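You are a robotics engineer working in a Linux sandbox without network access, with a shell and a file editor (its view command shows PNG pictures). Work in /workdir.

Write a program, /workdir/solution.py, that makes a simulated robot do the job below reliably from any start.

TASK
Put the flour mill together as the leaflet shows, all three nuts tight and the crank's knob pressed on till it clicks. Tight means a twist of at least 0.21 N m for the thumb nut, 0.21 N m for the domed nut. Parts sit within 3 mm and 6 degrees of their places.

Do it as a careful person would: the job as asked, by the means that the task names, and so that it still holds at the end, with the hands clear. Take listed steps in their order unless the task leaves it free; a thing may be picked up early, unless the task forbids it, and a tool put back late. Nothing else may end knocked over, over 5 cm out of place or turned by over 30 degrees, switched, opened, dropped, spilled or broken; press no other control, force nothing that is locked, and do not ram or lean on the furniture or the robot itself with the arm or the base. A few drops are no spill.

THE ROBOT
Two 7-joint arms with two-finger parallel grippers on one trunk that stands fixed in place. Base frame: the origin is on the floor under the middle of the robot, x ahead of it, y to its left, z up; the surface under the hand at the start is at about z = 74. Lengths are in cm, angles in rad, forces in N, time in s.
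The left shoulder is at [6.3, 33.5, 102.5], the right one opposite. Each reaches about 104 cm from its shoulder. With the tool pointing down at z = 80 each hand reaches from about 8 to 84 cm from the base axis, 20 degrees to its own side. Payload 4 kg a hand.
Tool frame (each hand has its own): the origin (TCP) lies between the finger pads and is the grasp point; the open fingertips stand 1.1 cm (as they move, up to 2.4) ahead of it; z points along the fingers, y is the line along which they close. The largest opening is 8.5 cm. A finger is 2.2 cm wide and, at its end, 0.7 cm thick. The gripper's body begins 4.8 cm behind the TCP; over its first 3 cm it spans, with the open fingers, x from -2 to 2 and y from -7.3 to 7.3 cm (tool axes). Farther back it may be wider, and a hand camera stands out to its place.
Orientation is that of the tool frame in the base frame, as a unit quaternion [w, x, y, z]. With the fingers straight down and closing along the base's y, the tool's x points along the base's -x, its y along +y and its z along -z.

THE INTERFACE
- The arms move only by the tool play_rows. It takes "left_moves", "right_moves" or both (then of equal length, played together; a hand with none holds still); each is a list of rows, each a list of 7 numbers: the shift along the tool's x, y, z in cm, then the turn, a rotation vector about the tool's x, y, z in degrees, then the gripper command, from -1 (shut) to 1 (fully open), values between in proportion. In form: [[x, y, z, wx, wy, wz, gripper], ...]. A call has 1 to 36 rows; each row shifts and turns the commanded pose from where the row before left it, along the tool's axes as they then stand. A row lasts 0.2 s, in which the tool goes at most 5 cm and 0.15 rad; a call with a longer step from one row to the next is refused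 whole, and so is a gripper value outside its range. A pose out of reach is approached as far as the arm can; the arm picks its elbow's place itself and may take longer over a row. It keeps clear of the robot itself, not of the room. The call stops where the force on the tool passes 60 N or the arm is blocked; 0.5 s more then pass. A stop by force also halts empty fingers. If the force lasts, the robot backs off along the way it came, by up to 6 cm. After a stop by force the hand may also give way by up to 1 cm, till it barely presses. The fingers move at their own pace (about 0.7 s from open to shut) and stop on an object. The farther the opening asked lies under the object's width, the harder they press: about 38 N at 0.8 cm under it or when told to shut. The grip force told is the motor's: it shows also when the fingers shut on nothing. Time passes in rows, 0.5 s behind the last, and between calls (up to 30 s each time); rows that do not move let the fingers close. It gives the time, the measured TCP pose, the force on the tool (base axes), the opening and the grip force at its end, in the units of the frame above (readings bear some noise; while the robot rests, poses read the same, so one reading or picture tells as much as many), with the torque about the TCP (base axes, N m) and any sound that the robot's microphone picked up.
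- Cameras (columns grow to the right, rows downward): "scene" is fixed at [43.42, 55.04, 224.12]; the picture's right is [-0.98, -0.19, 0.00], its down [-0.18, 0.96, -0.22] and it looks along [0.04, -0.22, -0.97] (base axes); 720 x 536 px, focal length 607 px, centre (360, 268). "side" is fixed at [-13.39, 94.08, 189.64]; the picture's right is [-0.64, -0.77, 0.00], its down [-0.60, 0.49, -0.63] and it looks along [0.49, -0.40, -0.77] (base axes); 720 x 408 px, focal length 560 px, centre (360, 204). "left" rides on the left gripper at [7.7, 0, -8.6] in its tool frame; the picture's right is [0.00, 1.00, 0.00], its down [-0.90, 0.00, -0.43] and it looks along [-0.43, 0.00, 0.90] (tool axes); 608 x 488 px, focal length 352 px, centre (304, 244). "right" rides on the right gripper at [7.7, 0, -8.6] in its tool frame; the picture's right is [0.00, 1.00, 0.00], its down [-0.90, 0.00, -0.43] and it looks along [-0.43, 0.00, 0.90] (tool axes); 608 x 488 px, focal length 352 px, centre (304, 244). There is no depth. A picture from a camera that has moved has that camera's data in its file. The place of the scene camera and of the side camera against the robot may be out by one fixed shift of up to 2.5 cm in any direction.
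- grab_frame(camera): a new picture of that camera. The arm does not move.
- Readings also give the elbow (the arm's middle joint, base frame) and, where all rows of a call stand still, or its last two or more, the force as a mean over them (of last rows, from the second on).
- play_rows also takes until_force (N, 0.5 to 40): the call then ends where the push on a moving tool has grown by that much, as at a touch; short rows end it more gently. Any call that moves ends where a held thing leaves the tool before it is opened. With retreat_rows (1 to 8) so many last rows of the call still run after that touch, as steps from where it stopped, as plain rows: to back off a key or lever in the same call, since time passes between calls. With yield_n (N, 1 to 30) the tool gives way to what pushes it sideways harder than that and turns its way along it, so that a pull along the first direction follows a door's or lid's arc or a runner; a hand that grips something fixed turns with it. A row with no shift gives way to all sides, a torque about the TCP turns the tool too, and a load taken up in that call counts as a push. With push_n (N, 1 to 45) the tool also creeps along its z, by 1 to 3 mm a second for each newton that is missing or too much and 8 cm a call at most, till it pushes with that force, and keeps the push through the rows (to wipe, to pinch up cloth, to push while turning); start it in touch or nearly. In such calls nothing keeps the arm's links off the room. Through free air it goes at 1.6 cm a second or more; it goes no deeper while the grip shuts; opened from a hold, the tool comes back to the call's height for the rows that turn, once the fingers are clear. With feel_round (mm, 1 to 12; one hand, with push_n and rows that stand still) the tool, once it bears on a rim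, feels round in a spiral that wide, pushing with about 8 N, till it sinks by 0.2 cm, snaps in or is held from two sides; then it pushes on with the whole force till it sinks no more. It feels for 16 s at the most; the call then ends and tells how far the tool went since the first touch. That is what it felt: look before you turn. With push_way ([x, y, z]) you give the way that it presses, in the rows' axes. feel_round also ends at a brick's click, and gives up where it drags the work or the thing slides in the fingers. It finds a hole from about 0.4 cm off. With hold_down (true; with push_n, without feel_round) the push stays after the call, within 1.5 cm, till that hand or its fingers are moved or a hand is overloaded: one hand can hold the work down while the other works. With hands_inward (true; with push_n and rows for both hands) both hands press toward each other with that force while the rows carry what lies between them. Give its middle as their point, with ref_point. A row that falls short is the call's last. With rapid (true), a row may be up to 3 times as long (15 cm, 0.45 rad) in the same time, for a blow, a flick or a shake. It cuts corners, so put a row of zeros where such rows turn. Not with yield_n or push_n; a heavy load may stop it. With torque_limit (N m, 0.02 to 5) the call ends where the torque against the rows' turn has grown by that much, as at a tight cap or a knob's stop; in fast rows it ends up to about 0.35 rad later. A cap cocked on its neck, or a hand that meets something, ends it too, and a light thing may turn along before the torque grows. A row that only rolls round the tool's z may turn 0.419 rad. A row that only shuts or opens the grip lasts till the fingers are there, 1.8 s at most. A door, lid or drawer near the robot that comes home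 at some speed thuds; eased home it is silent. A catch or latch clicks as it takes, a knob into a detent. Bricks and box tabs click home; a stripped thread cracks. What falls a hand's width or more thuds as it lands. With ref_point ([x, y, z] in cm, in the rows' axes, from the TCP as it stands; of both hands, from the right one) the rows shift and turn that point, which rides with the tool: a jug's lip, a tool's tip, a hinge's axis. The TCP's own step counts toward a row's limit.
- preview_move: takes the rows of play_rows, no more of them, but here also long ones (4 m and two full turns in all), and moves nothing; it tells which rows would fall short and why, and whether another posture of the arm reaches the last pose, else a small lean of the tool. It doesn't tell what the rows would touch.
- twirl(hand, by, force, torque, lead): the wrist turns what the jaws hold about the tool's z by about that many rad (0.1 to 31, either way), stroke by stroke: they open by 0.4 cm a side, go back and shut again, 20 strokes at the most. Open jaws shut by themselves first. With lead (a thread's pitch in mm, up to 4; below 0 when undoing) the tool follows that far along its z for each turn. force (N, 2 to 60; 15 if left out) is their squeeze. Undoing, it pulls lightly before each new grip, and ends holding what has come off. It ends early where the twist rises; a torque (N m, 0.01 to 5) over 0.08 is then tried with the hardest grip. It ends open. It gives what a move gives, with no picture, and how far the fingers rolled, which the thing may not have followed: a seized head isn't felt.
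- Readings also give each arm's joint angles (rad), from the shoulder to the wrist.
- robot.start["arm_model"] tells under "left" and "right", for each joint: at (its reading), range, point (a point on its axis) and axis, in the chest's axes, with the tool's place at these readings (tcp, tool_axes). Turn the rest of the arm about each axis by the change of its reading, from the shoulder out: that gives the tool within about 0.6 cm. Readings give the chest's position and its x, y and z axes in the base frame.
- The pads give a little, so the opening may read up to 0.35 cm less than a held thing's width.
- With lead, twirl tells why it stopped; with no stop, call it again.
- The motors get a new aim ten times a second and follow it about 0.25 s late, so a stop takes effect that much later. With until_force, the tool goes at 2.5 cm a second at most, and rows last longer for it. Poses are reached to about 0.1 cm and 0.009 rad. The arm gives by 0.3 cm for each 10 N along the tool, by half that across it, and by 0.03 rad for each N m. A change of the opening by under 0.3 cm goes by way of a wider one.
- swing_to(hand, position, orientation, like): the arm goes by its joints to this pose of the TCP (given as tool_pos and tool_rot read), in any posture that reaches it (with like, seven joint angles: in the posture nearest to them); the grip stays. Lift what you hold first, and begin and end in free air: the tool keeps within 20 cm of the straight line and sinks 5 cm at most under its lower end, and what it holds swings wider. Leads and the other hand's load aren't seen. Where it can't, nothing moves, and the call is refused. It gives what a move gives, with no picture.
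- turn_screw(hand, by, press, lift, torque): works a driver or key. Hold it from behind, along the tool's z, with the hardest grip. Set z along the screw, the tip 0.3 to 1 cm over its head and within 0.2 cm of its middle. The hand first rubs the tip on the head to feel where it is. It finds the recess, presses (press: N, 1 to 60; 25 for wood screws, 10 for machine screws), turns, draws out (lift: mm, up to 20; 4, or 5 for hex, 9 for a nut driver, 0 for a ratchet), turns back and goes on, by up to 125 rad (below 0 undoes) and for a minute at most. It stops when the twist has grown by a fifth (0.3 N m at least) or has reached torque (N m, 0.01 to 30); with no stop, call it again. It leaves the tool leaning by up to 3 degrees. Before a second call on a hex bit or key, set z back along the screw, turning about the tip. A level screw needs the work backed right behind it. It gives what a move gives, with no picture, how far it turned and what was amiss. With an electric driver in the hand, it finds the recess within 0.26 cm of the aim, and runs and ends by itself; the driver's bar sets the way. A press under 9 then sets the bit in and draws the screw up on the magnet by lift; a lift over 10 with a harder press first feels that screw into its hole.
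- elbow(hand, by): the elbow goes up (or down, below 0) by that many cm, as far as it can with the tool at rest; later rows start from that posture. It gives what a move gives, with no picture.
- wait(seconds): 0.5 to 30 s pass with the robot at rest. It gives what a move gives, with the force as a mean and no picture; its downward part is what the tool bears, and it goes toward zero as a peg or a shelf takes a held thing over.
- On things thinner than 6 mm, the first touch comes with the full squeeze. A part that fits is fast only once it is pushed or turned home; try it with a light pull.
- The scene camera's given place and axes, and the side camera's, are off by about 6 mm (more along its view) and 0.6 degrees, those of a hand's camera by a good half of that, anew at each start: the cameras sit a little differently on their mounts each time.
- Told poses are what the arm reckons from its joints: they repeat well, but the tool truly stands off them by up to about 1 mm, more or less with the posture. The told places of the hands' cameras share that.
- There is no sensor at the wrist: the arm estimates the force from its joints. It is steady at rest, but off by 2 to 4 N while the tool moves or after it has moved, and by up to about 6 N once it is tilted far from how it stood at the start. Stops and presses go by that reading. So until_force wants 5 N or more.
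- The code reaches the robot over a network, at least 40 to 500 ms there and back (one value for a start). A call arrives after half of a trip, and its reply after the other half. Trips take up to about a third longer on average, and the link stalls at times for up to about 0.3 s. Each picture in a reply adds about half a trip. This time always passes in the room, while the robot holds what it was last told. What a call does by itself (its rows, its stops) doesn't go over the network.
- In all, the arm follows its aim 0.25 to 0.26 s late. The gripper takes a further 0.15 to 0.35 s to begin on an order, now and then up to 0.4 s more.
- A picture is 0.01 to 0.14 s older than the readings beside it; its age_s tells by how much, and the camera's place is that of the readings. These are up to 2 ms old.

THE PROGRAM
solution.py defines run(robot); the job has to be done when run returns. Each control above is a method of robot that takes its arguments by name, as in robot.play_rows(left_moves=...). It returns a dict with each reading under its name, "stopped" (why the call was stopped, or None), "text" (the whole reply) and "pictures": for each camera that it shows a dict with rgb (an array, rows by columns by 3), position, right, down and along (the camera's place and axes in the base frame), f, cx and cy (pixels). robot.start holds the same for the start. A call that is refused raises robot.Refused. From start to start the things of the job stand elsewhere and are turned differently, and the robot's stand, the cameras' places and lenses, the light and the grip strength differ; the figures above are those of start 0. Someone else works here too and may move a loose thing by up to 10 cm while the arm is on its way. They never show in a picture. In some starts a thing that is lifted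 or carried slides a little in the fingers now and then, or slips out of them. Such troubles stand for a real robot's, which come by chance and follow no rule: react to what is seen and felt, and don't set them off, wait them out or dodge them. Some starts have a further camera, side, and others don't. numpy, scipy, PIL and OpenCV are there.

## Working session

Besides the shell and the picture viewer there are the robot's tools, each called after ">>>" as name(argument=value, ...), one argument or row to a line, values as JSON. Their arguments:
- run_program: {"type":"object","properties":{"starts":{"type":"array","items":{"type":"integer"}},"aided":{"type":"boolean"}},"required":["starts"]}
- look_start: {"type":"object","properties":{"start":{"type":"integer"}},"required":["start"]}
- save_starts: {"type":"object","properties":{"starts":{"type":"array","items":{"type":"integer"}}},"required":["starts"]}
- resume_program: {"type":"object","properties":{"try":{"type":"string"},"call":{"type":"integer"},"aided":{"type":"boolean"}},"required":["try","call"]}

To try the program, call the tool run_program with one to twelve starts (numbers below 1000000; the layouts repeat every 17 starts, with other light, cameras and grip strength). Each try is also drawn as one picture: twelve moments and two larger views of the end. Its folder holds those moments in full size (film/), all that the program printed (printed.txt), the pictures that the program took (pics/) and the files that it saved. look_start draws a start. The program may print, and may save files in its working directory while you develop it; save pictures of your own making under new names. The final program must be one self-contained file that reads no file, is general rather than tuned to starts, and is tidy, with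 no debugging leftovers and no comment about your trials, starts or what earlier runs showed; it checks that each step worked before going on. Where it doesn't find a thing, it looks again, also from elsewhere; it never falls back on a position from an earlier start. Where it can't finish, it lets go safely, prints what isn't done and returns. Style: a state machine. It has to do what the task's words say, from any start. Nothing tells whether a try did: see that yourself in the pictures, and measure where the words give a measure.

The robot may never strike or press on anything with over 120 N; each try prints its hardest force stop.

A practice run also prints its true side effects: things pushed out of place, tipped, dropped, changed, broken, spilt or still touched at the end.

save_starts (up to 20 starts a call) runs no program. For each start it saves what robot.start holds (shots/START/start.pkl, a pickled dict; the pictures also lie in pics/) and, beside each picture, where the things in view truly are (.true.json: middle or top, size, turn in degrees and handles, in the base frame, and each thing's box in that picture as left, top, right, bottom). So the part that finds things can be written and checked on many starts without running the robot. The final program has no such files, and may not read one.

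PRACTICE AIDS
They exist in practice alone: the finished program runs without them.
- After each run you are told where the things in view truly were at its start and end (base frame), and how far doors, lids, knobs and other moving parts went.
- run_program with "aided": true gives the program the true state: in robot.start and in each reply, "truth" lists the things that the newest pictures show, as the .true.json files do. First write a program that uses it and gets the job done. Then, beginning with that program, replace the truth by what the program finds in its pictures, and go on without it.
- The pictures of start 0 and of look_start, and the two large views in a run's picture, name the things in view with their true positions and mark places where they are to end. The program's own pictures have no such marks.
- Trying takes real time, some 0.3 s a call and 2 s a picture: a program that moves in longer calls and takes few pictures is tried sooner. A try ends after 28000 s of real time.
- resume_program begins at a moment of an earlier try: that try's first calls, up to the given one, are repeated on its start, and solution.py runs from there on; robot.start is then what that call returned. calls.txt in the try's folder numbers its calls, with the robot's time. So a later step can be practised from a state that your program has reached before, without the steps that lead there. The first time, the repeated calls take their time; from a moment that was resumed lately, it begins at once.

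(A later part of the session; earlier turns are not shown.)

```bash
cd /workdir; cat src/65_bench.py
```

```text
# ---------------------------------------------------------------- keeping track of the work

# Where the hands look from: the spot looked at, the camera's height over it, the tool's heading and its leans.
OVERVIEW = (-2, 0, 82), 36, 30, (25,)
SLANTS = (110, (-5,)), (-90, (-5,)), (-40, (50,))
LOOKOUTS = {
    'left': [((-2, 0, 82), 29, *slant) for slant in SLANTS]
    + [((x, y, 75), height, None, (15, 25))
       for x, y, height in ((12, 6, 35), (-14, 12, 35), (-2, 28, 30), (-12, 30, 30), (-2, 47, 30), (-12, 47, 30))],
    'right': [((-6, -22, 76), 30, -50, (0, 10)), ((-2, -8, 78), 32, 20, (50,)), ((-2, 0, 82), 29, 60, (25,)),
              ((-3, -20, 76), 33, 130, (0, 10))]
    + [((x, y, 75), 35, None, (15, 25, 35))
       for x, y in ((14, -12), (-14, -4), (-12, -24), (14, -28), (8, -44), (-12, -44))]}
PARKED = {'left': shift(35, 61, 112) @ aim(0, 0), 'right': shift(35, -38, 112) @ aim(0, 0)}
UNSEEN = [box(-24, 28, -60, 60, TABLE, 84)]
UNSEEN_TALL = [box(-3, 5, -34, 10, TABLE, 97)]


class Bench:
    """What is known of the work: where the mill and its parts are, and how the working hand holds its part."""

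    def __init__(self, robot):
        self.link = Link(robot)
        self.left, self.right = self.hands = [Hand(self.link, name) for name in ('left', 'right')]
        self.parts = leaflet()
        self.tray = self.mill = self.part = self.move = self.hand = self.helper = self.held = None
        self.unseen = UNSEEN + UNSEEN_TALL

    # ---- what is where

    def the(self, kind):
        return next(part for part in self.parts if part.kind is kind)

    def other(self, hand):
        return self.left if hand is self.right else self.right

    def solids(self, without=None):
        fixed = ROOM + PEGS + [block.solids[0] for block in (TRAY, STAND, *RESTS)] + self.unseen
        return ([solid.at(self.tray) for solid in fixed] + [solid.at(self.mill) for solid in BODY.solids]
                + [solid for part in self.parts if part is not without for solid in part.solids])

    def obstacles(self, hand, without=None):
        return self.solids(without) + self.other(hand).solids()

    def screens(self, without=()):
        """What may hide a part from a camera; the base comes first."""
        solids = [box(-6.3, 6.3, -9.7, 9.7, BOARD, DECK - 0.1).at(self.mill), LEAFLET.at(self.tray)]
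        if self.held is not None and self.part not in without:
            solids += [solid.at(self.carried) for solid in self.part.kind.shape.solids]
        return solids + [solid for part in self.parts if part not in without for solid in part.solids]

    @property
    def loose(self):
        return [part for part in self.parts if not part.fitted]

    @property
    def carried(self):
        return self.hand.pose @ self.held

    @property
    def lane(self):
        return self.part.lane @ self.mill[:3, :3].T

    @property
    def way(self):
        return self.mill[:3, :3] @ self.part.way

    @property
    def seat(self):
        """Where the hand has to bring the current part, given how the spindle and the crank stand."""
        seat = self.mill @ self.part.seat
        if self.part.kind is KNOB and self.the(CRANK).fitted:
            return placed(seat, [*moved(self.the(CRANK).pose, [CRANK_ARM, 0, 0])[:2], seat[2, 3]])
        if self.part.kind in KEYED and self.the(SPINDLE).fitted:
            return seat @ turn('z', wrapped(heading(self.the(SPINDLE).pose) - heading(self.mill), 90))
        return seat

    @property
    def home(self):
        """Where the current part is to end."""
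        return shift(*self.way * -DRAWER_AJAR * (self.part.kind is DRAWER)) @ self.seat

    def height_of(self, pose):
        return float((pose[:3, 3] - self.seat[:3, 3]) @ self.way)

    @property
    def height(self):
        """How far the held part is from its seat."""
        return self.height_of(self.carried)

    def is_started(self, pose):
        """Whether the current part, at this pose, is already on the last stretch to its seat."""
        aside = np.linalg.norm(np.cross(pose[:3, 3] - self.seat[:3, 3], self.way))
        return aside < 0.8 and self.height_of(pose) < self.part.stroke + 0.3 and angle(pose[:3, 2], UP) < 20

    def way_out(self):
        """The offsets through which the current part can be lifted from where it rests."""
        pose = self.part.pose
        rise = (self.part.stroke + 2.5 - self.height_of(pose)) * self.way[2] * self.is_started(pose)
        return line(0 * UP, max(rise, HOVER) * UP)

    def planner(self, more=()):
        return Planner(self.hands, self.tray, self.part, self.way_out(), self.seat, self.lane,
                       [*self.solids(self.part), *more])

    def nearest(self, points):
        """The loose part, other than the current one, that is nearest to the points, and its gap."""
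        gaps = [(part, clearance(part.solids, points)) for part in self.loose if part is not self.part]
        return min(gaps, key=lambda each: each[1], default=(None, np.inf))

    def ways_to(self, pose, lane, margin=0.25):
        """The options for holding the part, as it sits in the fingers, at a pose."""
        kind = self.part.kind
        grasps = [self.move.option.grasp._replace(tool=turn('z', spin) @ inverse(self.held))
                  for spin in range(0, 360, kind.period if kind.period > 30 else 5)]
        return options(self.hand, grasps, pose, lane, self.solids(), (0.8,), margin)

    # ---- the hands

    def park(self, hand):
        if distance(hand.pose, PARKED[hand.name]) > 2:
            hand.travel(PARKED[hand.name], self.obstacles(hand))

    def dismiss_helper(self):
        helper, self.helper = self.helper, None
        if helper:
            helper.grip(3)
            helper.move(shift(z=3) @ helper.pose)

    def use(self, hand):
        self.dismiss_helper()
        self.park(self.other(hand))
        self.hand = hand

    def holds(self):
        width = self.move.option.grasp.width
        return max(0.12, width - 0.55) < self.hand.width < width + 0.4

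    # ---- looking

    def views_of(self, hand, lookouts):
        """Takes a picture from each of the lookouts that the hand can reach."""
        self.use(hand)
        views = []
        for spot, height, yaw, leans in lookouts:
            yaws = range(-180, 180, 30) if yaw is None else range(yaw - 20, yaw + 21, 10)
            cameras = [self.tray @ aim(each, lean) @ CAMERA_MOUNT for each in yaws for lean in leans]
            tools = np.array([placed(camera, moved(self.tray, spot) + camera[:3, 2] * height / camera[2, 2])
                              for camera in cameras]) @ inverse(CAMERA_MOUNT)
            solids, balls = self.obstacles(hand), hand_balls(WIDEST)
            costs, postures = hand.reach(tools[:, None], solids)
            costs[clearance(solids, moved(tools, balls[:, :3]), balls[:, 3]) < 1.5] = np.inf
            if np.isfinite(costs.min()):
                try:
                    hand.travel(tools[costs.argmin()], solids, postures[costs.argmin()], WIDEST)
                except Setback:
                    continue
                views.append(hand.look())
        return views

    def calibrate(self, views):
        """Fits the mill's pose and the way each camera sits on its mount to the views of the mill."""
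        def unpack(values):
            return (shift(*values[12:14]) @ self.mill @ turn('z', values[14]),
                    [nudged(np.eye(4), np.eye(4), each) for each in (values[:6], values[6:12])])

        def poses_of(values):
            mill, mounts = unpack(values)
            return [view.pose @ inverse(view.told @ mount) @ mill for mount, own in zip(mounts, views) for view in own]

        values, support = adjust([(view, MILL, ()) for own in views for view in own], poses_of,
                                 [0.3, 0.3, 0.5, 0.3, 0.3, 0.3] * 2 + [1, 1, 1], (12, 8, 5, 3, 2, 2))
        if support < 0.5:
            raise Setback('the pictures of the base do not agree')
        self.mill, mounts = unpack(values)
        self.tray = self.mill
        for hand, mount, own in zip(self.hands, mounts, views):
            hand.correction = mount
            for view in own:
                view.pose = view.told @ mount

    def identify(self, views, parts):
        """Finds loose parts in the views."""
        if not views:
            return
        spindle = self.the(SPINDLE)
        if spindle in parts:
            stand = self.tray @ shift(*(STAND.low + STAND.high)[:2] / 2, BOARD)
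            pose, support = fit_square(views, SPINDLE.shape, stand, (0.05, 0.05, 0.01, 0.5, 0.5, 5),
                                       self.screens(parts), stand)
            if support > 0.3:
                spindle.pose, parts = pose, [part for part in parts if part is not spindle]
        taken = [solid for part in self.parts if part not in parts for solid in part.solids]
        Finder(views, self.tray, self.screens(self.parts)).find(parts, taken)
        for part in parts:
            if part.pose is not None:
                part.pose = settled(part.kind, part.pose)

    def find_started(self):
        """Looks from three sides for the current part on its way to its seat; returns its pose or None."""
        kind, mouth = self.part.kind, shift(*self.way * self.part.stroke)
        spot = moved(inverse(self.tray) @ blend(self.home, mouth @ self.seat, 0.3), kind.shape.centre)
        views = self.views_of(self.left, [(spot, 27, *slant) for slant in SLANTS])
        if not views:
            return None
        self.track(views[-1])
        middle, screens = blend(self.home, mouth @ self.seat, 0.5), self.screens([self.part])
        limits = *np.abs(self.part.way) * distance(middle, self.home), 0, 0, min(kind.period / 2, 45)
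        guesses = [sweep(view, kind.shape, middle, limits, (0.1, 3), screens, placed(self.mill, middle[:3, 3]))
                   for view in views]
        found = [fit(views, kind.shape, guess, (0.1, 0.1, 0.1, 2, 2, 4), screens) for guess in [self.home, *guesses]]
        scores = [likeness(views, kind, *each, screens) for each in found]
        return found[np.argmax(scores)][0] if max(scores) > 0.38 else None

    def measure(self, view, pose, limit):
        """Refines the pose of the current part, which rests within `limit` of a pose; None if it is not there."""
        kind, screens = self.part.kind, self.screens([self.part])
        spreads = (0.2, 0.2, 0.01, 0.05, 0.05, 5) if pose[2, 2] > 0.999 else (0.2, 0.2, 0.05, 2, 2, 4)
        pose, support = refit(view, kind.shape, pose, spreads, (limit, limit, 0, 0, 0, 16 * bool(kind.period)), screens)
        if kind.period == 90:
            pose, support = fit_square([view], kind.shape, pose, spreads, screens)
        return pose if likeness([view], kind, pose, support, screens) > 0.28 else None

    def is_other_way_up(self, view, pose):
        """Whether the thread of a nut, or the grooves of the lower millstone, belie the pose of the current part."""
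        kind, is_inverted = self.part.kind, pose[2, 2] < 0
        face = pose if is_inverted else pose @ shift(z=kind.shape.high[2]) @ turn('x', 180)
        if abs(pose[2, 2]) < 0.8 or angle(face[:3, 3] - view.eye, face[:3, 2]) > 52:
            return False
        if kind in NUTS:
            guess = sweep(view, NUT_FOOT, face, (0.7, 0.7, 0, 0, 0, 0), (0.1, 1))
            return is_inverted != (fit([view], NUT_FOOT, guess, (0.2, 0.2, 0.2, 8, 8, 1), (), (4, 3, 2))[1] > 0.49)
        if kind is LOWER_STONE:
            ring = np.array([moved(face @ turn('z', yaw), [[1.7, 0, 0], [1.9, 0, 0]]) for yaw in range(0, 360, 2)])
            return is_inverted != (np.linalg.norm(sample(view.grain, view.project(ring)), axis=2).mean() < 0.22)
        return False

    def track(self, view):
        """Follows the base, which can slide on the tray, with all that is fitted to it."""
        pose, support = refit(view, BODY, self.mill, (0.1, 0.1, 1e-4, 1e-4, 1e-4, 0.3), (1.5, 1.5, 0, 0, 0, 6),
                              self.screens()[1:], self.mill)
        if support > 0.35:
            for part in self.parts:
                if part.fitted:
                    part.pose = pose @ inverse(self.mill) @ part.pose
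            self.mill = pose

    def sight_crank(self, view, screens=()):
        """Measures how far the fitted crank has swung round."""
        crank = self.the(CRANK)
        pose, support = refit(view, CRANK.shape, crank.pose, (0.04, 0.04, 0.01, 0.3, 0.3, 2), (0, 0, 0, 0, 0, 40),
                              [*self.screens([crank]), *screens], crank.pose)
        if support > 0.25:
            crank.pose = pose

    def sight_spindle(self, view):
        """Measures how the fitted spindle leans and is turned; returns its tip."""
        spindle = self.the(SPINDLE)
        foot, screens = placed(self.mill, spindle.pose[:3, 3]), self.screens([spindle])
        guess = sweep(view, SPINDLE.shape, spindle.pose, (0, 0, 0, 2, 2, 0), (1, 0.25), screens, foot)
        pose, support = fit([view], SPINDLE.shape, guess, (0.03, 0.03, 0.02, 0.5, 0.5, 2), screens, (4, 3, 2), foot)
        if support > 0.25:
            spindle.pose = pose
        return moved(spindle.pose, SPINDLE.shape.high * UP)

    def sight_mouth(self, view):
        """How far what the current part has to go into or over is seen to lie off its nominal place."""
        part, kind = self.part, self.part.kind
        if kind is KNOB:
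            self.sight_crank(view)
        mouth = self.seat[:3, 3] + self.way * part.stroke

        def offset(shape, pose, spot):
            screens = [solid.at(self.carried) for solid in kind.shape.solids]
            fitted, support = fit([view], shape, pose, (0.1, 0.1, 0.005, 0.01, 0.01, 0.5), screens, (4, 3, 2))
            return (moved(fitted @ inverse(pose), spot) - spot) * (support > 0.3)

        if kind is DRAWER:
            return 0.15 * UP
        if kind in (CASE, HOPPER):
            seen = self.parts[self.parts.index(part) - 1].centre - mouth
        elif kind is BRIDGE:
            tips = moved(self.mill, [[0, y, ROD_TOP] for y in (ROD_Y, -ROD_Y)])
            seen = np.mean([offset(ROD_TIP, shift(*tip), tip) for tip in tips], 0)
        elif part.on_spindle:
            seen = self.sight_spindle(view) - mouth
        elif kind in (KNOB, SPINDLE):
            below = self.the(CRANK if kind is KNOB else BEARING)
            seen = offset(below.kind.shape, below.pose, mouth)
        else:
            seen = offset(HOLE if kind is BEARING else ROD_TIP, shift(*mouth), mouth)
        return seen * [1, 1, 0]

    def take(self, held):
        """Notes the pose of the part in the tool's frame."""
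        shape, self.held = self.part.kind.shape, held
        spots = np.vstack([thinned(shape.points, 50), shape.core[:30]])
        self.hand.load = np.c_[moved(held, spots), np.full(len(spots), 0.2)]

    def inspect_load(self, view, is_known=True):
        """Measures how the part sits in the fingers; tells whether it could be made out."""
        if not self.holds():
            raise Setback('it is no longer between the fingers')
        pads = moved(view.tool, [0, 0, tip_reach(self.hand.width) - 1])
        pose, support = fit_held(view, self.part.kind, view.tool @ self.held, pads, self.screens([self.part]), is_known)
        if support > 0.3:
            self.take(inverse(view.tool) @ pose)
        return support > 0.3

    def has_slid(self, held):
        return distance(held, self.held) > 0.7 or angle(held[:3, 2], self.held[:3, 2]) > 6
```

```bash
cd /workdir; cat src/60_planner.py src/35_kit.py
```

```text
# ---------------------------------------------------------------- choosing grasps

# A grasp that works at one place: the fingers' opening, and the posture in which to hover before it.
Option = namedtuple('Option', 'cost grasp opening posture')
# A pick with one hand, where to set the part down (None means its seat), and whether it is to topple there.
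Move = namedtuple('Move', 'cost hand option target topples', defaults=[False])
NO_MOVE = Move(np.inf, None, None, None)
# Attitudes from which a long, flat part falls upright; the gentler ones come first.
TOPPLING = [turn('x', 45), turn('x', -45)], [turn('y', -60)]
HOVER = 6.0
STRAIGHT_UP = line(0 * UP, HOVER * UP)


def options(hand, grasps, pose, lane, solids, slacks=(2.2, 0.8), margin=0.25):
    """The grasps of a part at a pose from which the hand can draw back through the offsets of `lane`."""
    tools = pose @ np.array([grasp.tool for grasp in grasps])
    widths = np.array([grasp.width for grasp in grasps])
    costs = np.array([grasp.cost for grasp in grasps]) + 6 * np.abs(tools[:, 2, 1])
    costs += 0.15 * np.maximum(-np.sign(hand.chain.shoulder[1]) * (tools[:, 1, 3] - 25 * tools[:, 1, 2]) - 15, 0)
    openings = np.zeros(len(grasps))
    sensible = (tools[:, 2, 2] < 0.1) & (np.abs(tools[:, 2, 1]) < [grasp.slope for grasp in grasps])
    for width, (rank, slack) in itertools.product(set(widths), enumerate(slacks)):
        rows = np.flatnonzero(sensible & (widths == width) & (openings == 0))
        balls = np.vstack([hand_balls(min(width + slack, WIDEST)), hand_balls(width)])
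        pads = balls[:, 3] < 0.4
        room = np.full(len(grasps), 1.5)
        for offset in lane:
            centres = moved(tools[rows], balls[:, :3]) + offset
            room[rows] = np.minimum(room[rows], clearance(solids + hand.body, centres[:, ~pads], balls[~pads, 3], 1.5))
            pad_room = clearance(solids, centres[:, pads], balls[pads, 3], 0.5) + 0.17
            rows = rows[np.minimum(room[rows], pad_room) > margin]
        openings[rows] = min(width + slack, WIDEST)
        beside = clearance(solids, moved(tools[rows], balls[pads, :3]) + 0.4 * UP, balls[pads, 3], 0.5)
        costs[rows] += 1.5 * rank + 1.2 * (1.5 - room[rows]) ** 2 + 8 * (0.5 - beside)
    rows = np.flatnonzero(openings)
    if not len(rows):
        return []
    strains, postures = hand.reach(np.stack([shift(*lane[-1]) @ tools[rows], tools[rows]], 1), solids, margin)
    return sorted((Option(costs[row] + strain, grasps[row], openings[row], posture)
                   for row, strain, posture in zip(rows, strains, postures) if np.isfinite(strain)),
                  key=lambda option: option.cost)


def free_spots(tray, kind, solids, away_from=None):
    """Roomy spots of the tray, those near the mill's front first; away from a place, they keep off that front too."""
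    spots = np.array([(x, y, BOARD + 1.3) for x in (-15, -12, -8, -4, 0) for y in range(-38, 39, 2)])
    standing = [solid for solid in solids if solid.pose[2, 3] > BOARD]
    room = clearance(standing, moved(tray, spots)[:, None], enough=3.5 + kind.shape.size / 2)
    merit = room - 0.1 * np.abs(spots[:, 1])
    if away_from is not None:
        merit[(np.abs(spots[:, 1]) < 11 + kind.shape.size / 2)
              | (np.linalg.norm(moved(tray, spots) - away_from, axis=1) < 6)] = -np.inf
    for _ in range(4):
        best = spots[merit.argmax()]
        merit[np.linalg.norm(spots - best, axis=1) < 7] = -np.inf
        yield best


class Planner:
    """Finds the next move that brings a part nearer to its seat: straight there, or to a free spot of the tray."""

    def __init__(self, hands, tray, part, way_out, seat, lane, solids):
        self.hands, self.tray, self.kind, self.solids = hands, tray, part.kind, solids
        self.attitude, self.centre = placed(part.pose, 0), part.centre
        spots = np.vstack([thinned(self.kind.shape.points, 150), self.kind.shape.core[:50]])
        clear = {}
        for grasp in self.kind.grasps:
            if grasp.family not in clear:
                balls = hand_balls(grasp.width)
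                balls = balls[balls[:, 2] < -2]
                gaps = np.linalg.norm(moved(grasp.tool, balls[:, :3])[:, None] - spots, axis=2) - balls[:, 3:]
                clear[grasp.family] = gaps.min() > 0.1
        self.grasps = [grasp for grasp in self.kind.grasps if clear[grasp.family]]
        failures = [sum(np.abs(part.pose @ grasp.tool - tool).max() < 0.45 for tool in part.failed_grasps)
                    for grasp in self.grasps]
        self.start = self.place(part.pose, [grasp._replace(cost=grasp.cost + 3 * count ** 2)
                                            for grasp, count in zip(self.grasps, failures)], way_out)
        firm = [grasp for grasp in self.grasps
                if grasp.cost < FETCH_ONLY and (self.kind not in NUTS or grasp.tool[2, 2] < -0.99)]
        self.seat = self.place(seat, firm, lane, (0.8,))

    def place(self, pose, grasps=None, lane=STRAIGHT_UP, slacks=(2.2, 0.8)):
        """The best option at a pose for each hand and each distinct way to hold the part."""
        return {(hand, option.grasp.family, option.grasp.spin % (self.kind.period or 1)): option for hand in self.hands
                for option in options(hand, grasps or self.grasps, pose, lane, self.solids, slacks)[::-1]}

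    @staticmethod
    def link(first, second, target=None, onward=0.0):
        moves = [Move(first[key].cost + second[key].cost + onward, key[0], first[key], target)
                 for key in first if key in second and np.isfinite(onward)]
        return min(moves, key=lambda move: move.cost, default=NO_MOVE)

    def stages(self, spot, attitudes, yaws=range(0, 360, 45)):
        """The part resting at a spot of the tray in each of the attitudes, with its options there."""
        shape, found = self.kind.shape, []
        for attitude, yaw in itertools.product(attitudes, yaws):
            pose = turn('z', yaw) @ attitude @ shift(*-shape.centre)
            pose = self.tray @ shift(*spot[:2], BOARD - moved(pose, shape.points)[:, 2].min()) @ pose
            if clearance(self.solids, moved(pose, shape.points) + 0.7 * UP) > 0.6:
                found.append((pose, self.place(pose)))
        return found

    def set_down(self, spot, aside):
        """The best move to a spot: to stand upright, or else half way there, to topple, or just as the part lies."""
        period, lying, all_round = self.kind.period, self.kind.lying, range(0, 360, 45)
        unturned = max([np.eye(4), *lying, turn('x', 180)], key=lambda each: each[2] @ self.attitude[2])
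        tiers = [([np.eye(4)], range(0, period or 1, 30 if period == 90 else 45), False), (lying[:1], all_round, False),
                 *((attitudes, all_round, True) for attitudes in TOPPLING if period == 360),
                 ([unturned], all_round, False)]
        later = []
        for attitudes, yaws, topples in tiers:
            moves, reached = [], []
            for pose, place in self.stages(spot, attitudes, yaws):
                if pose[2, 2] > 0.999:
                    onward = 0 if aside else self.link(place, self.seat).cost
                else:
                    onward = 12 if topples else min((self.link(place, then).cost + rest for then, rest in later),
                                                    default=np.inf) * 0.6
                moves.append(self.link(self.start, place, pose, onward + 5)._replace(topples=topples))
                reached.append((place, onward + 5))
            if any(move.hand for move in moves):
                return min(moves, key=lambda move: move.cost)
            later += reached
        return NO_MOVE

    def next_move(self, aside=False, is_started=False):
        """A part that is only to be put aside, or that does not stand upright, is set down on the tray first."""
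        is_ready = self.attitude[2, 2] > 0.999 or is_started or self.kind is SPINDLE
        best = self.link(self.start, {} if aside else self.seat, onward=0 if is_ready else 25)
        for spot in free_spots(self.tray, self.kind, self.solids, self.centre if aside else None):
            if best.cost < (11 if best.target is None else 23) or not self.start:
                break
            best = min(best, self.set_down(spot, aside), key=lambda move: move.cost)
        return best


# ---------------------------------------------------------------- the kit and the room
# In the mill's frame the origin lies on the floor under the spindle, and the drawers open toward -x.

TABLE, BOARD, PLINTH, DECK = 74.0, 75.2, 76.2, 82.2
ROD_Y, ROD_TOP, SLOT_Y, CRANK_ARM = 7.5, 96.78, 4.7, 9.5
LEAFLET = box(0, 12, 16.5, 60, 0, 33).at(shift(8.3, 0, TABLE) @ turn('y', 16))
LEAFLET_FOOT = box(8.5, 28, 16.8, 60, 70, 75)
ROOM = [box(-23.8, 28, -60, 60, 60, TABLE), box(27.5, 60, -150, 150, 0, 250), box(-30, 28, -150, -61, 0, 90.5),
        box(-20, 28, -150, -64, 0, 95), box(-130, -50, 29, 100, 0, 162), box(-130, 28, 88, 150, 0, 250),
        LEAFLET, LEAFLET_FOOT]
TRAY = Block(-21.48, 7.36, -43.87, 43.87, TABLE, BOARD)
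STAND = Block(0.52, 4.9, -19.37, -14.98, BOARD, 77.37)
BASE = [Block(-6.53, 6.53, -9.98, 9.98, 79.75, DECK), Block(-6.3, 6.3, -9.73, 9.73, PLINTH - 0.1, 79.75),
        Block(-8.74, 6.3, -9.93, 9.93, BOARD, PLINTH - 0.1)]
RESTS = [Block(x0, x1, y - 0.5, y + 0.5, BOARD, 76) for x0, x1, rows
         in ((-11.9, -8.3, (-19, -25)), (-18.8, -14.4, (-23.5, -32.5))) for y in rows]
PEGS = [post(0.45, BOARD, top, x, y)
        for x, y, top in ((2.7, -39, 76.4), (-4, -39, 76.4), (2.7, -24.4, 77.7), (2.7, -31.3, 77.7))]
RODS = [Lathe((DECK, 0.387), (95.05, 0.387), (95.05, 0.314), (ROD_TOP, 0.314), pose=shift(y=y))
        for y in (ROD_Y, -ROD_Y)]
OPENINGS = [tube(1, 80, DECK)] + [Block(-6.3, 4, y - 2.9, y + 2.9, PLINTH - 0.1, 79.75) for y in (SLOT_Y, -SLOT_Y)]
BODY = Shape([*BASE, *RODS], OPENINGS, 0.5)
MILL = Shape([*BASE, *RODS, TRAY, STAND], OPENINGS, 0.7)
HOLE = Shape([Block(-6.53, 6.53, -9.98, 9.98, -2.4, 0)], [tube(1, -2.2, 0)], 0.3)
ROD_TIP = Shape([Lathe((-5, 0.387), (-1.73, 0.387), (-1.73, 0.314), (0, 0.314))], step=0.1)
NUT_FOOT = Shape([tube(0.95, 0, 0.1)], [tube(0.37, 0, 0.1)], 0.1)
SUPPORTS = [TRAY, *RESTS, STAND, BASE[2], BASE[0]]


def ground_level(points):
    """The height of what a loose part would rest on, at points in the mill's frame."""
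    level = np.full(len(points), TABLE, np.float32)
    for block in SUPPORTS:
        level[np.all((points[:, :2] > block.low[:2]) & (points[:, :2] < block.high[:2]), 1)] = block.high[2]
    return level


def tip_reach(opening):
    """How far the fingertips stand ahead of the TCP."""
    return float(np.sqrt(5.715 ** 2 - (opening / 2 - 0.49) ** 2) - 3.27)


# The tool's pose in the part's frame. Grasps of one family differ only by their spin about the part's axis.
# The line of closing may slope by up to the sine `slope`.
Grasp = namedtuple('Grasp', 'tool width cost family spin slope')
# A grasp of this cost is too weak to fit a part with.
FETCH_ONLY = 7.0

# Colours, as lowest and highest (hue in degrees, saturation, value).
GLARE = [((-30, 0, 0.8), (330, 0.25, 1))]
PINE = [((33, 0.25, 0.55), (58, 0.72, 1))]
MAHOGANY = [((10, 0.7, 0.15), (27, 1, 1))]
WOOD = [((22, 0, 0), (60, 0.95, 1))]
DARK = [((22, 0, 0), (330, 0.85, 0.45)), ((-30, 0, 0), (330, 0.45, 0.75))]
GREEN = [((55, 0, 0), (330, 1, 1)), ((35, 0, 0), (55, 0.8, 0.6))]
WHITE = [((-30, 0, 0.55), (330, 0.33, 1)), ((27, 0, 0), (38, 0.5, 1))]
STEEL = [((-30, 0, 0), (330, 0.3, 1)), ((18, 0, 0), (40, 0.5, 1)), ((22, 0, 0), (36, 0.72, 0.65))]
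BRONZE = [((19, 0.75, 0), (38, 1, 1)), ((30, 0.4, 0.9), (45, 1, 1))] + GLARE
BRASS = [((27, 0.72, 0), (60, 1, 1)), ((47, 0.2, 0.7), (62, 1, 1))] + GLARE
BRICK = [((8, 0.5, 0), (18.5, 0.88, 1))]
RED = [((-15, 0.4, 0), (12, 1, 1))]


class Grip:
    """A place where the pads can take a part: from the heights `low` up, or from `high` down if it is inverted.

    The tool's heading is one of `yaws` at the spot `at`, and the whole may be spun about the part's axis.
    """

    ALL_ROUND = range(0, 360, 15)

    def __init__(self, width, low, high=None, at=(0, 0), yaws=(0,), spins=ALL_ROUND,
                 leans=(-35, -15, 0, 15, 25, 35, 55, 70), depths=(1.15, 0.45), cost=0.0, frame=np.eye(4)):
        self.width, self.grasps = width, []
        ends = [shift(z=low)] + ([] if high is None else [shift(z=high) @ turn('x', 180)])
        for (side, end), yaw, lean, depth in itertools.product(enumerate(ends), yaws, leans, depths):
            if lean == 0 and depth != depths[0]:
                continue
            rise = depth * np.cos(np.radians(lean)) + 1.1 * abs(np.sin(np.radians(lean)))
            tool = frame @ shift(*at) @ end @ shift(z=rise) @ aim(yaw, lean) @ shift(z=depth - tip_reach(width))
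            price = cost + max(lean / 100, -lean / 12) + 1.5 * (depth != depths[0])
            self.grasps += [Grasp(turn('z', spin) @ tool, width, price, (self, side, yaw, lean, depth), spin,
                                  0.3 if len(spins) > 2 else 0.75) for spin in spins]


def flats(width, low, high=None, x=0.0, spins=(0,), **options):
    """A grip across two faces that run along x."""
    return Grip(width, low, high, (x, 0), (0, 180), spins, **{'depths': (1.15,), **options})


def faces(thickness, low, x):
    """A grip across the top and the bottom of a part that lies on its side."""
    return flats(thickness, low, -low, x, leans=(0, 15, 35), cost=1, frame=shift(z=thickness / 2) @ turn('x', -90))


def ends(length):
    """Grips from end to end, to pull a lying part out of a tight spot."""
    return [Grip(length, low, yaws=(90, 270), leans=(0,), cost=4 + 2 * low, frame=shift(z=length / 2) @ turn('y', -90))
            for low in (-0.7, 0.05)]


class Kind:
    """A sort of part. Its origin lies in its foot, and z is up as it sits in the mill.

    period: the turn about z after which it looks the same, 0 if it is round
    lying: the turns that lay it on its side; reversible: whether it is the same upside down
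    mark: points and their colour that tell it from a lookalike, if that is not simply its whole body
    """

    def __init__(self, name, colour, shape, grips, period=0, lying=(turn('y', 90),), reversible=False, mark=None):
        self.name, self.colour, self.shape, self.mark = name, colour, shape, mark or (shape.core, colour)
        self.grasps = [grasp for grip in grips for grasp in grip.grasps]
        self.period, self.lying, self.reversible = period, lying, reversible


ON_EITHER_SIDE = turn('x', 90), turn('x', -90)
DRAWER = Kind(
    'drawer', WOOD,
    Shape([Block(-3.46, 5.75, -2.78, 2.78, 0, 3.1), Block(-3.96, -3.46, -2.8, 2.8, 0, 3.5),
           Lathe((0, 0.47), (0.95, 0.47), (0.95, 0.88), (1.8, 0.88), pose=shift(-3.96, 0, 1.92) @ turn('y', -90))],
          [Block(-3.46, 5.38, -2.4, 2.4, 0.44, 3.1)], 0.4),
    [flats(5.6, 1.0, 2.2, -2.3), flats(5.6, 1.7, x=-2.3, cost=1), flats(5.6, 1.0, 2.5, 2, cost=1), faces(3.1, 1, 0),
     flats(5.6, 0.5, x=-2.3, leans=(90,), cost=2),
     *(Grip(0.45, 1.5, at=(0.5, y), yaws=(0, 180), spins=(0,), depths=(1.15,), cost=2) for y in (2.59, -2.59))],
    360, (turn('y', 90), *ON_EITHER_SIDE),
    mark=(np.array([[x, y, 2.4] for x in (-5.5, -5.2) for y in (-0.4, 0, 0.4)]), WHITE))
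BEARING = Kind(
    'bearing', BRONZE,
    Shape([Lathe((0, 0.98), (1.6, 0.98), (1.6, 1.54), (2.4, 1.54))], [Lathe((0, 0.63), (2.15, 0.63), (2.4, 0.78))]),
    [Grip(3.1, 1.72, 2.25), Grip(3.1, 0.6, cost=1)], lying=(turn('y', 68),))
SPINDLE = Kind(
    'spindle', STEEL,
    Shape([Lathe((0, 0.59), (2.2, 0.59), (2.2, 1.11), (2.6, 1.11)), square(0.58, 2.6, 7.1),
           tube(0.59, 7.1, 16.62), square(0.405, 16.62, 17.72), tube(0.3, 17.72, 19.2)], step=0.25),
    [Grip(1.18, 13.2, depths=(1.5,)), Grip(1.18, 8, leans=(-35, 55), depths=(-0.45, -1.0), cost=2),
     Grip(1.18, 7.5, leans=(90,), depths=(0.5,), cost=2)],
    90, (turn('y', 92),))
LOWER_STONE = Kind(
    'lower millstone', BRICK, Shape([tube(2.4, 0, 1.8)], [square(0.63, 0, 1.8)]), [Grip(4.75, 0.2, 1.6)], 90)
WORM = Kind(
    'feed worm', STEEL, Shape([tube(1.13, 0, 3.0)], [square(0.63, 0, 3.0)]), [Grip(2.5, 0.4, 2.6), *ends(3)],
    90, reversible=True)
UPPER_STONE = Kind(
    'upper millstone', DARK, Shape([tube(2.4, 0, 1.5)], [tube(1.48, 0, 1.5)]), [Grip(4.75, 0.2, 1.4)],
    reversible=True)
CASE = Kind(
    'stone case', GREEN, Shape([tube(2.96, 0, 5.4)], [tube(2.5, 0, 5.4)], 0.3), [Grip(5.9, 2.3, 3.2), *ends(5.4)],
    reversible=True)
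HOPPER = Kind(
    'hopper', WOOD,
    Shape([Lathe((0, 2.44), (0.65, 2.44), (0.65, 2.9), (1.15, 2.9), (1.15, 2.32), (5.2, 4.51), (7, 4.52))],
          [Lathe((0, 1.7), (1, 1.7), (5.3, 4.22), (7, 4.26))], 0.35),
    [Grip(0.35, 5.5, at=(0, 4.38), yaws=(0, 180), depths=(1.15,)),
     Grip(5.8, -0.3, 2.1, leans=(55, 70, 85), depths=(1.15,), cost=3)], lying=(turn('y', 70),))
PILLAR = Kind(
    'pillar', DARK, Shape([tube(1, 0, 11.8)], [tube(0.5, 0, 11.8)], 0.3),
    [Grip(2.0, 8.2, depths=(1.5,)), Grip(2.0, 6, 5.8, leans=(-35, 55), depths=(0.15, -0.25), cost=2),
     Grip(2.0, 5.5, 6.3, leans=(90,), depths=(0.75,), cost=3)], reversible=True)
BRIDGE = Kind(
    'bridge bar', GREEN + GLARE,
    Shape([Block(-ROD_Y, ROD_Y, -1.11, 1.11, 0, 1), tube(2, 0, 1)] + [tube(1.4, 0, 1, x) for x in (ROD_Y, -ROD_Y)],
          [tube(1.03, 0, 1)] + [tube(0.47, 0, 1, x) for x in (ROD_Y, -ROD_Y)], 0.3),
    [flats(4.0, -0.3, leans=(0,)), flats(2.2, 0.15, x=3.3, spins=(0, 180), cost=-0.5)], 180, (), True)
BUSH = Kind(
    'bush', WHITE,
    Shape([Lathe((0, 0.97), (0.9, 0.97), (0.9, 1.36), (3.1, 1.36))], [Lathe((0, 0.62), (2.85, 0.62), (3.1, 0.79))]),
    [Grip(2.8, 1.15, 2.85), *ends(3.1)])
THUMB_NUT = Kind(
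    'thumb nut', BRASS, Shape([Lathe((0, 0.9), (0.33, 0.9), (0.33, 1.33), (1.42, 1.33))], [tube(0.42, 0, 1.42)]),
    [Grip(2.75, 0.2, 1.2), *ends(1.4)])
CRANK = Kind(
    'crank', DARK,
    Shape([Block(0, CRANK_ARM, -0.8, 0.8, 0, 1.2), tube(1.29, 0, 1.2), tube(1.1, 0, 1.2, CRANK_ARM),
           Lathe((1.2, 0.39), (3.25, 0.39), (3.5, 0.25), pose=shift(CRANK_ARM))], [square(0.43, 0, 1.2)], 0.25),
    [flats(1.6, 0.15, 1.15, 4.0), flats(1.55, 0.15, x=6.5, cost=1), flats(2.55, 0.15, cost=2.5),
     flats(2.2, -0.6, 1.8, CRANK_ARM, leans=(85,), cost=3), faces(1.2, 0.1, 4.5),
     Grip(0.75, 1.45, at=(CRANK_ARM, 0), yaws=(90, 270), spins=(0,), depths=(1.15,), cost=FETCH_ONLY)],
    360, (*ON_EITHER_SIDE, turn('y', 192)))
DOMED_NUT = Kind(
    'domed nut', STEEL,
    Shape([tube(0.93, 0, 0.4), Fluted(12, 0.035, (0.4, 1.38), (1.75, 1.38)),
           Lathe((1.65, 1.33), (1.85, 1.31), (2.05, 1.19), (2.25, 0.8), (2.42, 0.01))], [tube(0.33, 0, 1.4)], 0.15),
    [Grip(2.9, 0.25, 1.95, spins=range(15, 360, 30)), *ends(2.4)], 30,
    (turn('y', 90) @ turn('z', 15), turn('y', 158), turn('y', 158) @ turn('z', 15)))
KNOB = Kind(
    'knob', RED, Shape([Lathe((0, 1.08), (0.9, 1.08), (2.2, 1.44), (3.2, 1.44), (4.03, 1.0), (4.3, 0.01))]),
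    [Grip(2.9, 1.2, 4.0), *ends(4.3)], lying=(turn('y', 90), turn('y', 79)))
DRAWER_PUSH = flats(0.0, 1.2, x=-6.86, leans=(0,))
CRANK_PIN = Grip(0.75, 0.25, leans=(55, 70, 85), depths=(0.9,))
NUTS = THUMB_NUT, DOMED_NUT
KEYED = LOWER_STONE, WORM, CRANK


class Part:
    """One step of the leaflet. The part goes to its seat against the direction `way`, over the length `stroke`."""

    def __init__(self, kind, seat, mouth, way=UP):
        self.kind, self.seat, self.way = kind, seat, np.array(way, float)
        self.stroke = mouth - seat[:3, 3] @ self.way
        self.on_spindle = mouth == SPINDLE_TOP
        clear = self.way * (self.stroke + 1)
        self.lane = np.vstack([line(0 * UP, clear), line(clear, clear + (5 - 3.5 * self.way[2]) * UP)])
        self.pose = self.last_seen = None
        self.fitted, self.to_fasten = False, kind in (*NUTS, KNOB)
        self.missed_at, self.failed_grasps = [], []

    @property
    def solids(self):
        return [] if self.pose is None else [solid.at(self.pose) for solid in self.kind.shape.solids]

    @property
    def centre(self):
        return moved(self.pose, self.kind.shape.centre)

    def doubts(self, pose):
        """How often the part was expected at this pose and was not there."""
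        centre = shift(*self.kind.shape.centre)
        return sum(distance(pose @ centre, each @ centre) < 0.8 and angle(pose[:3, 2], each[:3, 2]) < 45
                   for each in self.missed_at)


SPINDLE_TOP, DRAWER_AJAR = 100.0, 4.55


def leaflet():
    """The parts in the order in which they go on."""
    return [*(Part(DRAWER, shift(-2.35 - DRAWER_AJAR, y, PLINTH), 12.3, (-1, 0, 0)) for y in (SLOT_Y, -SLOT_Y)),
            Part(BEARING, shift(z=80.6), DECK),
            Part(SPINDLE, shift(z=80.8), 83.0),
            Part(LOWER_STONE, shift(z=83.4), SPINDLE_TOP),
            Part(WORM, shift(z=85.2), SPINDLE_TOP),
            Part(UPPER_STONE, shift(z=85.2), SPINDLE_TOP),
            Part(CASE, shift(z=DECK), SPINDLE_TOP),
            Part(HOPPER, shift(z=86.97), SPINDLE_TOP),
            *(Part(PILLAR, shift(0, y, DECK), ROD_TOP) for y in (ROD_Y, -ROD_Y)),
            Part(BRIDGE, shift(z=94.0) @ turn('z', 90), SPINDLE_TOP),
            Part(BUSH, shift(z=94.1), SPINDLE_TOP),
            *(Part(THUMB_NUT, shift(0, y, 95.0), ROD_TOP) for y in (ROD_Y, -ROD_Y)),
            Part(CRANK, shift(z=97.42) @ turn('z', -90), SPINDLE_TOP),
            Part(DOMED_NUT, shift(z=98.62), SPINDLE_TOP),
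            Part(KNOB, shift(0, -CRANK_ARM, 98.62), 100.92)]
```

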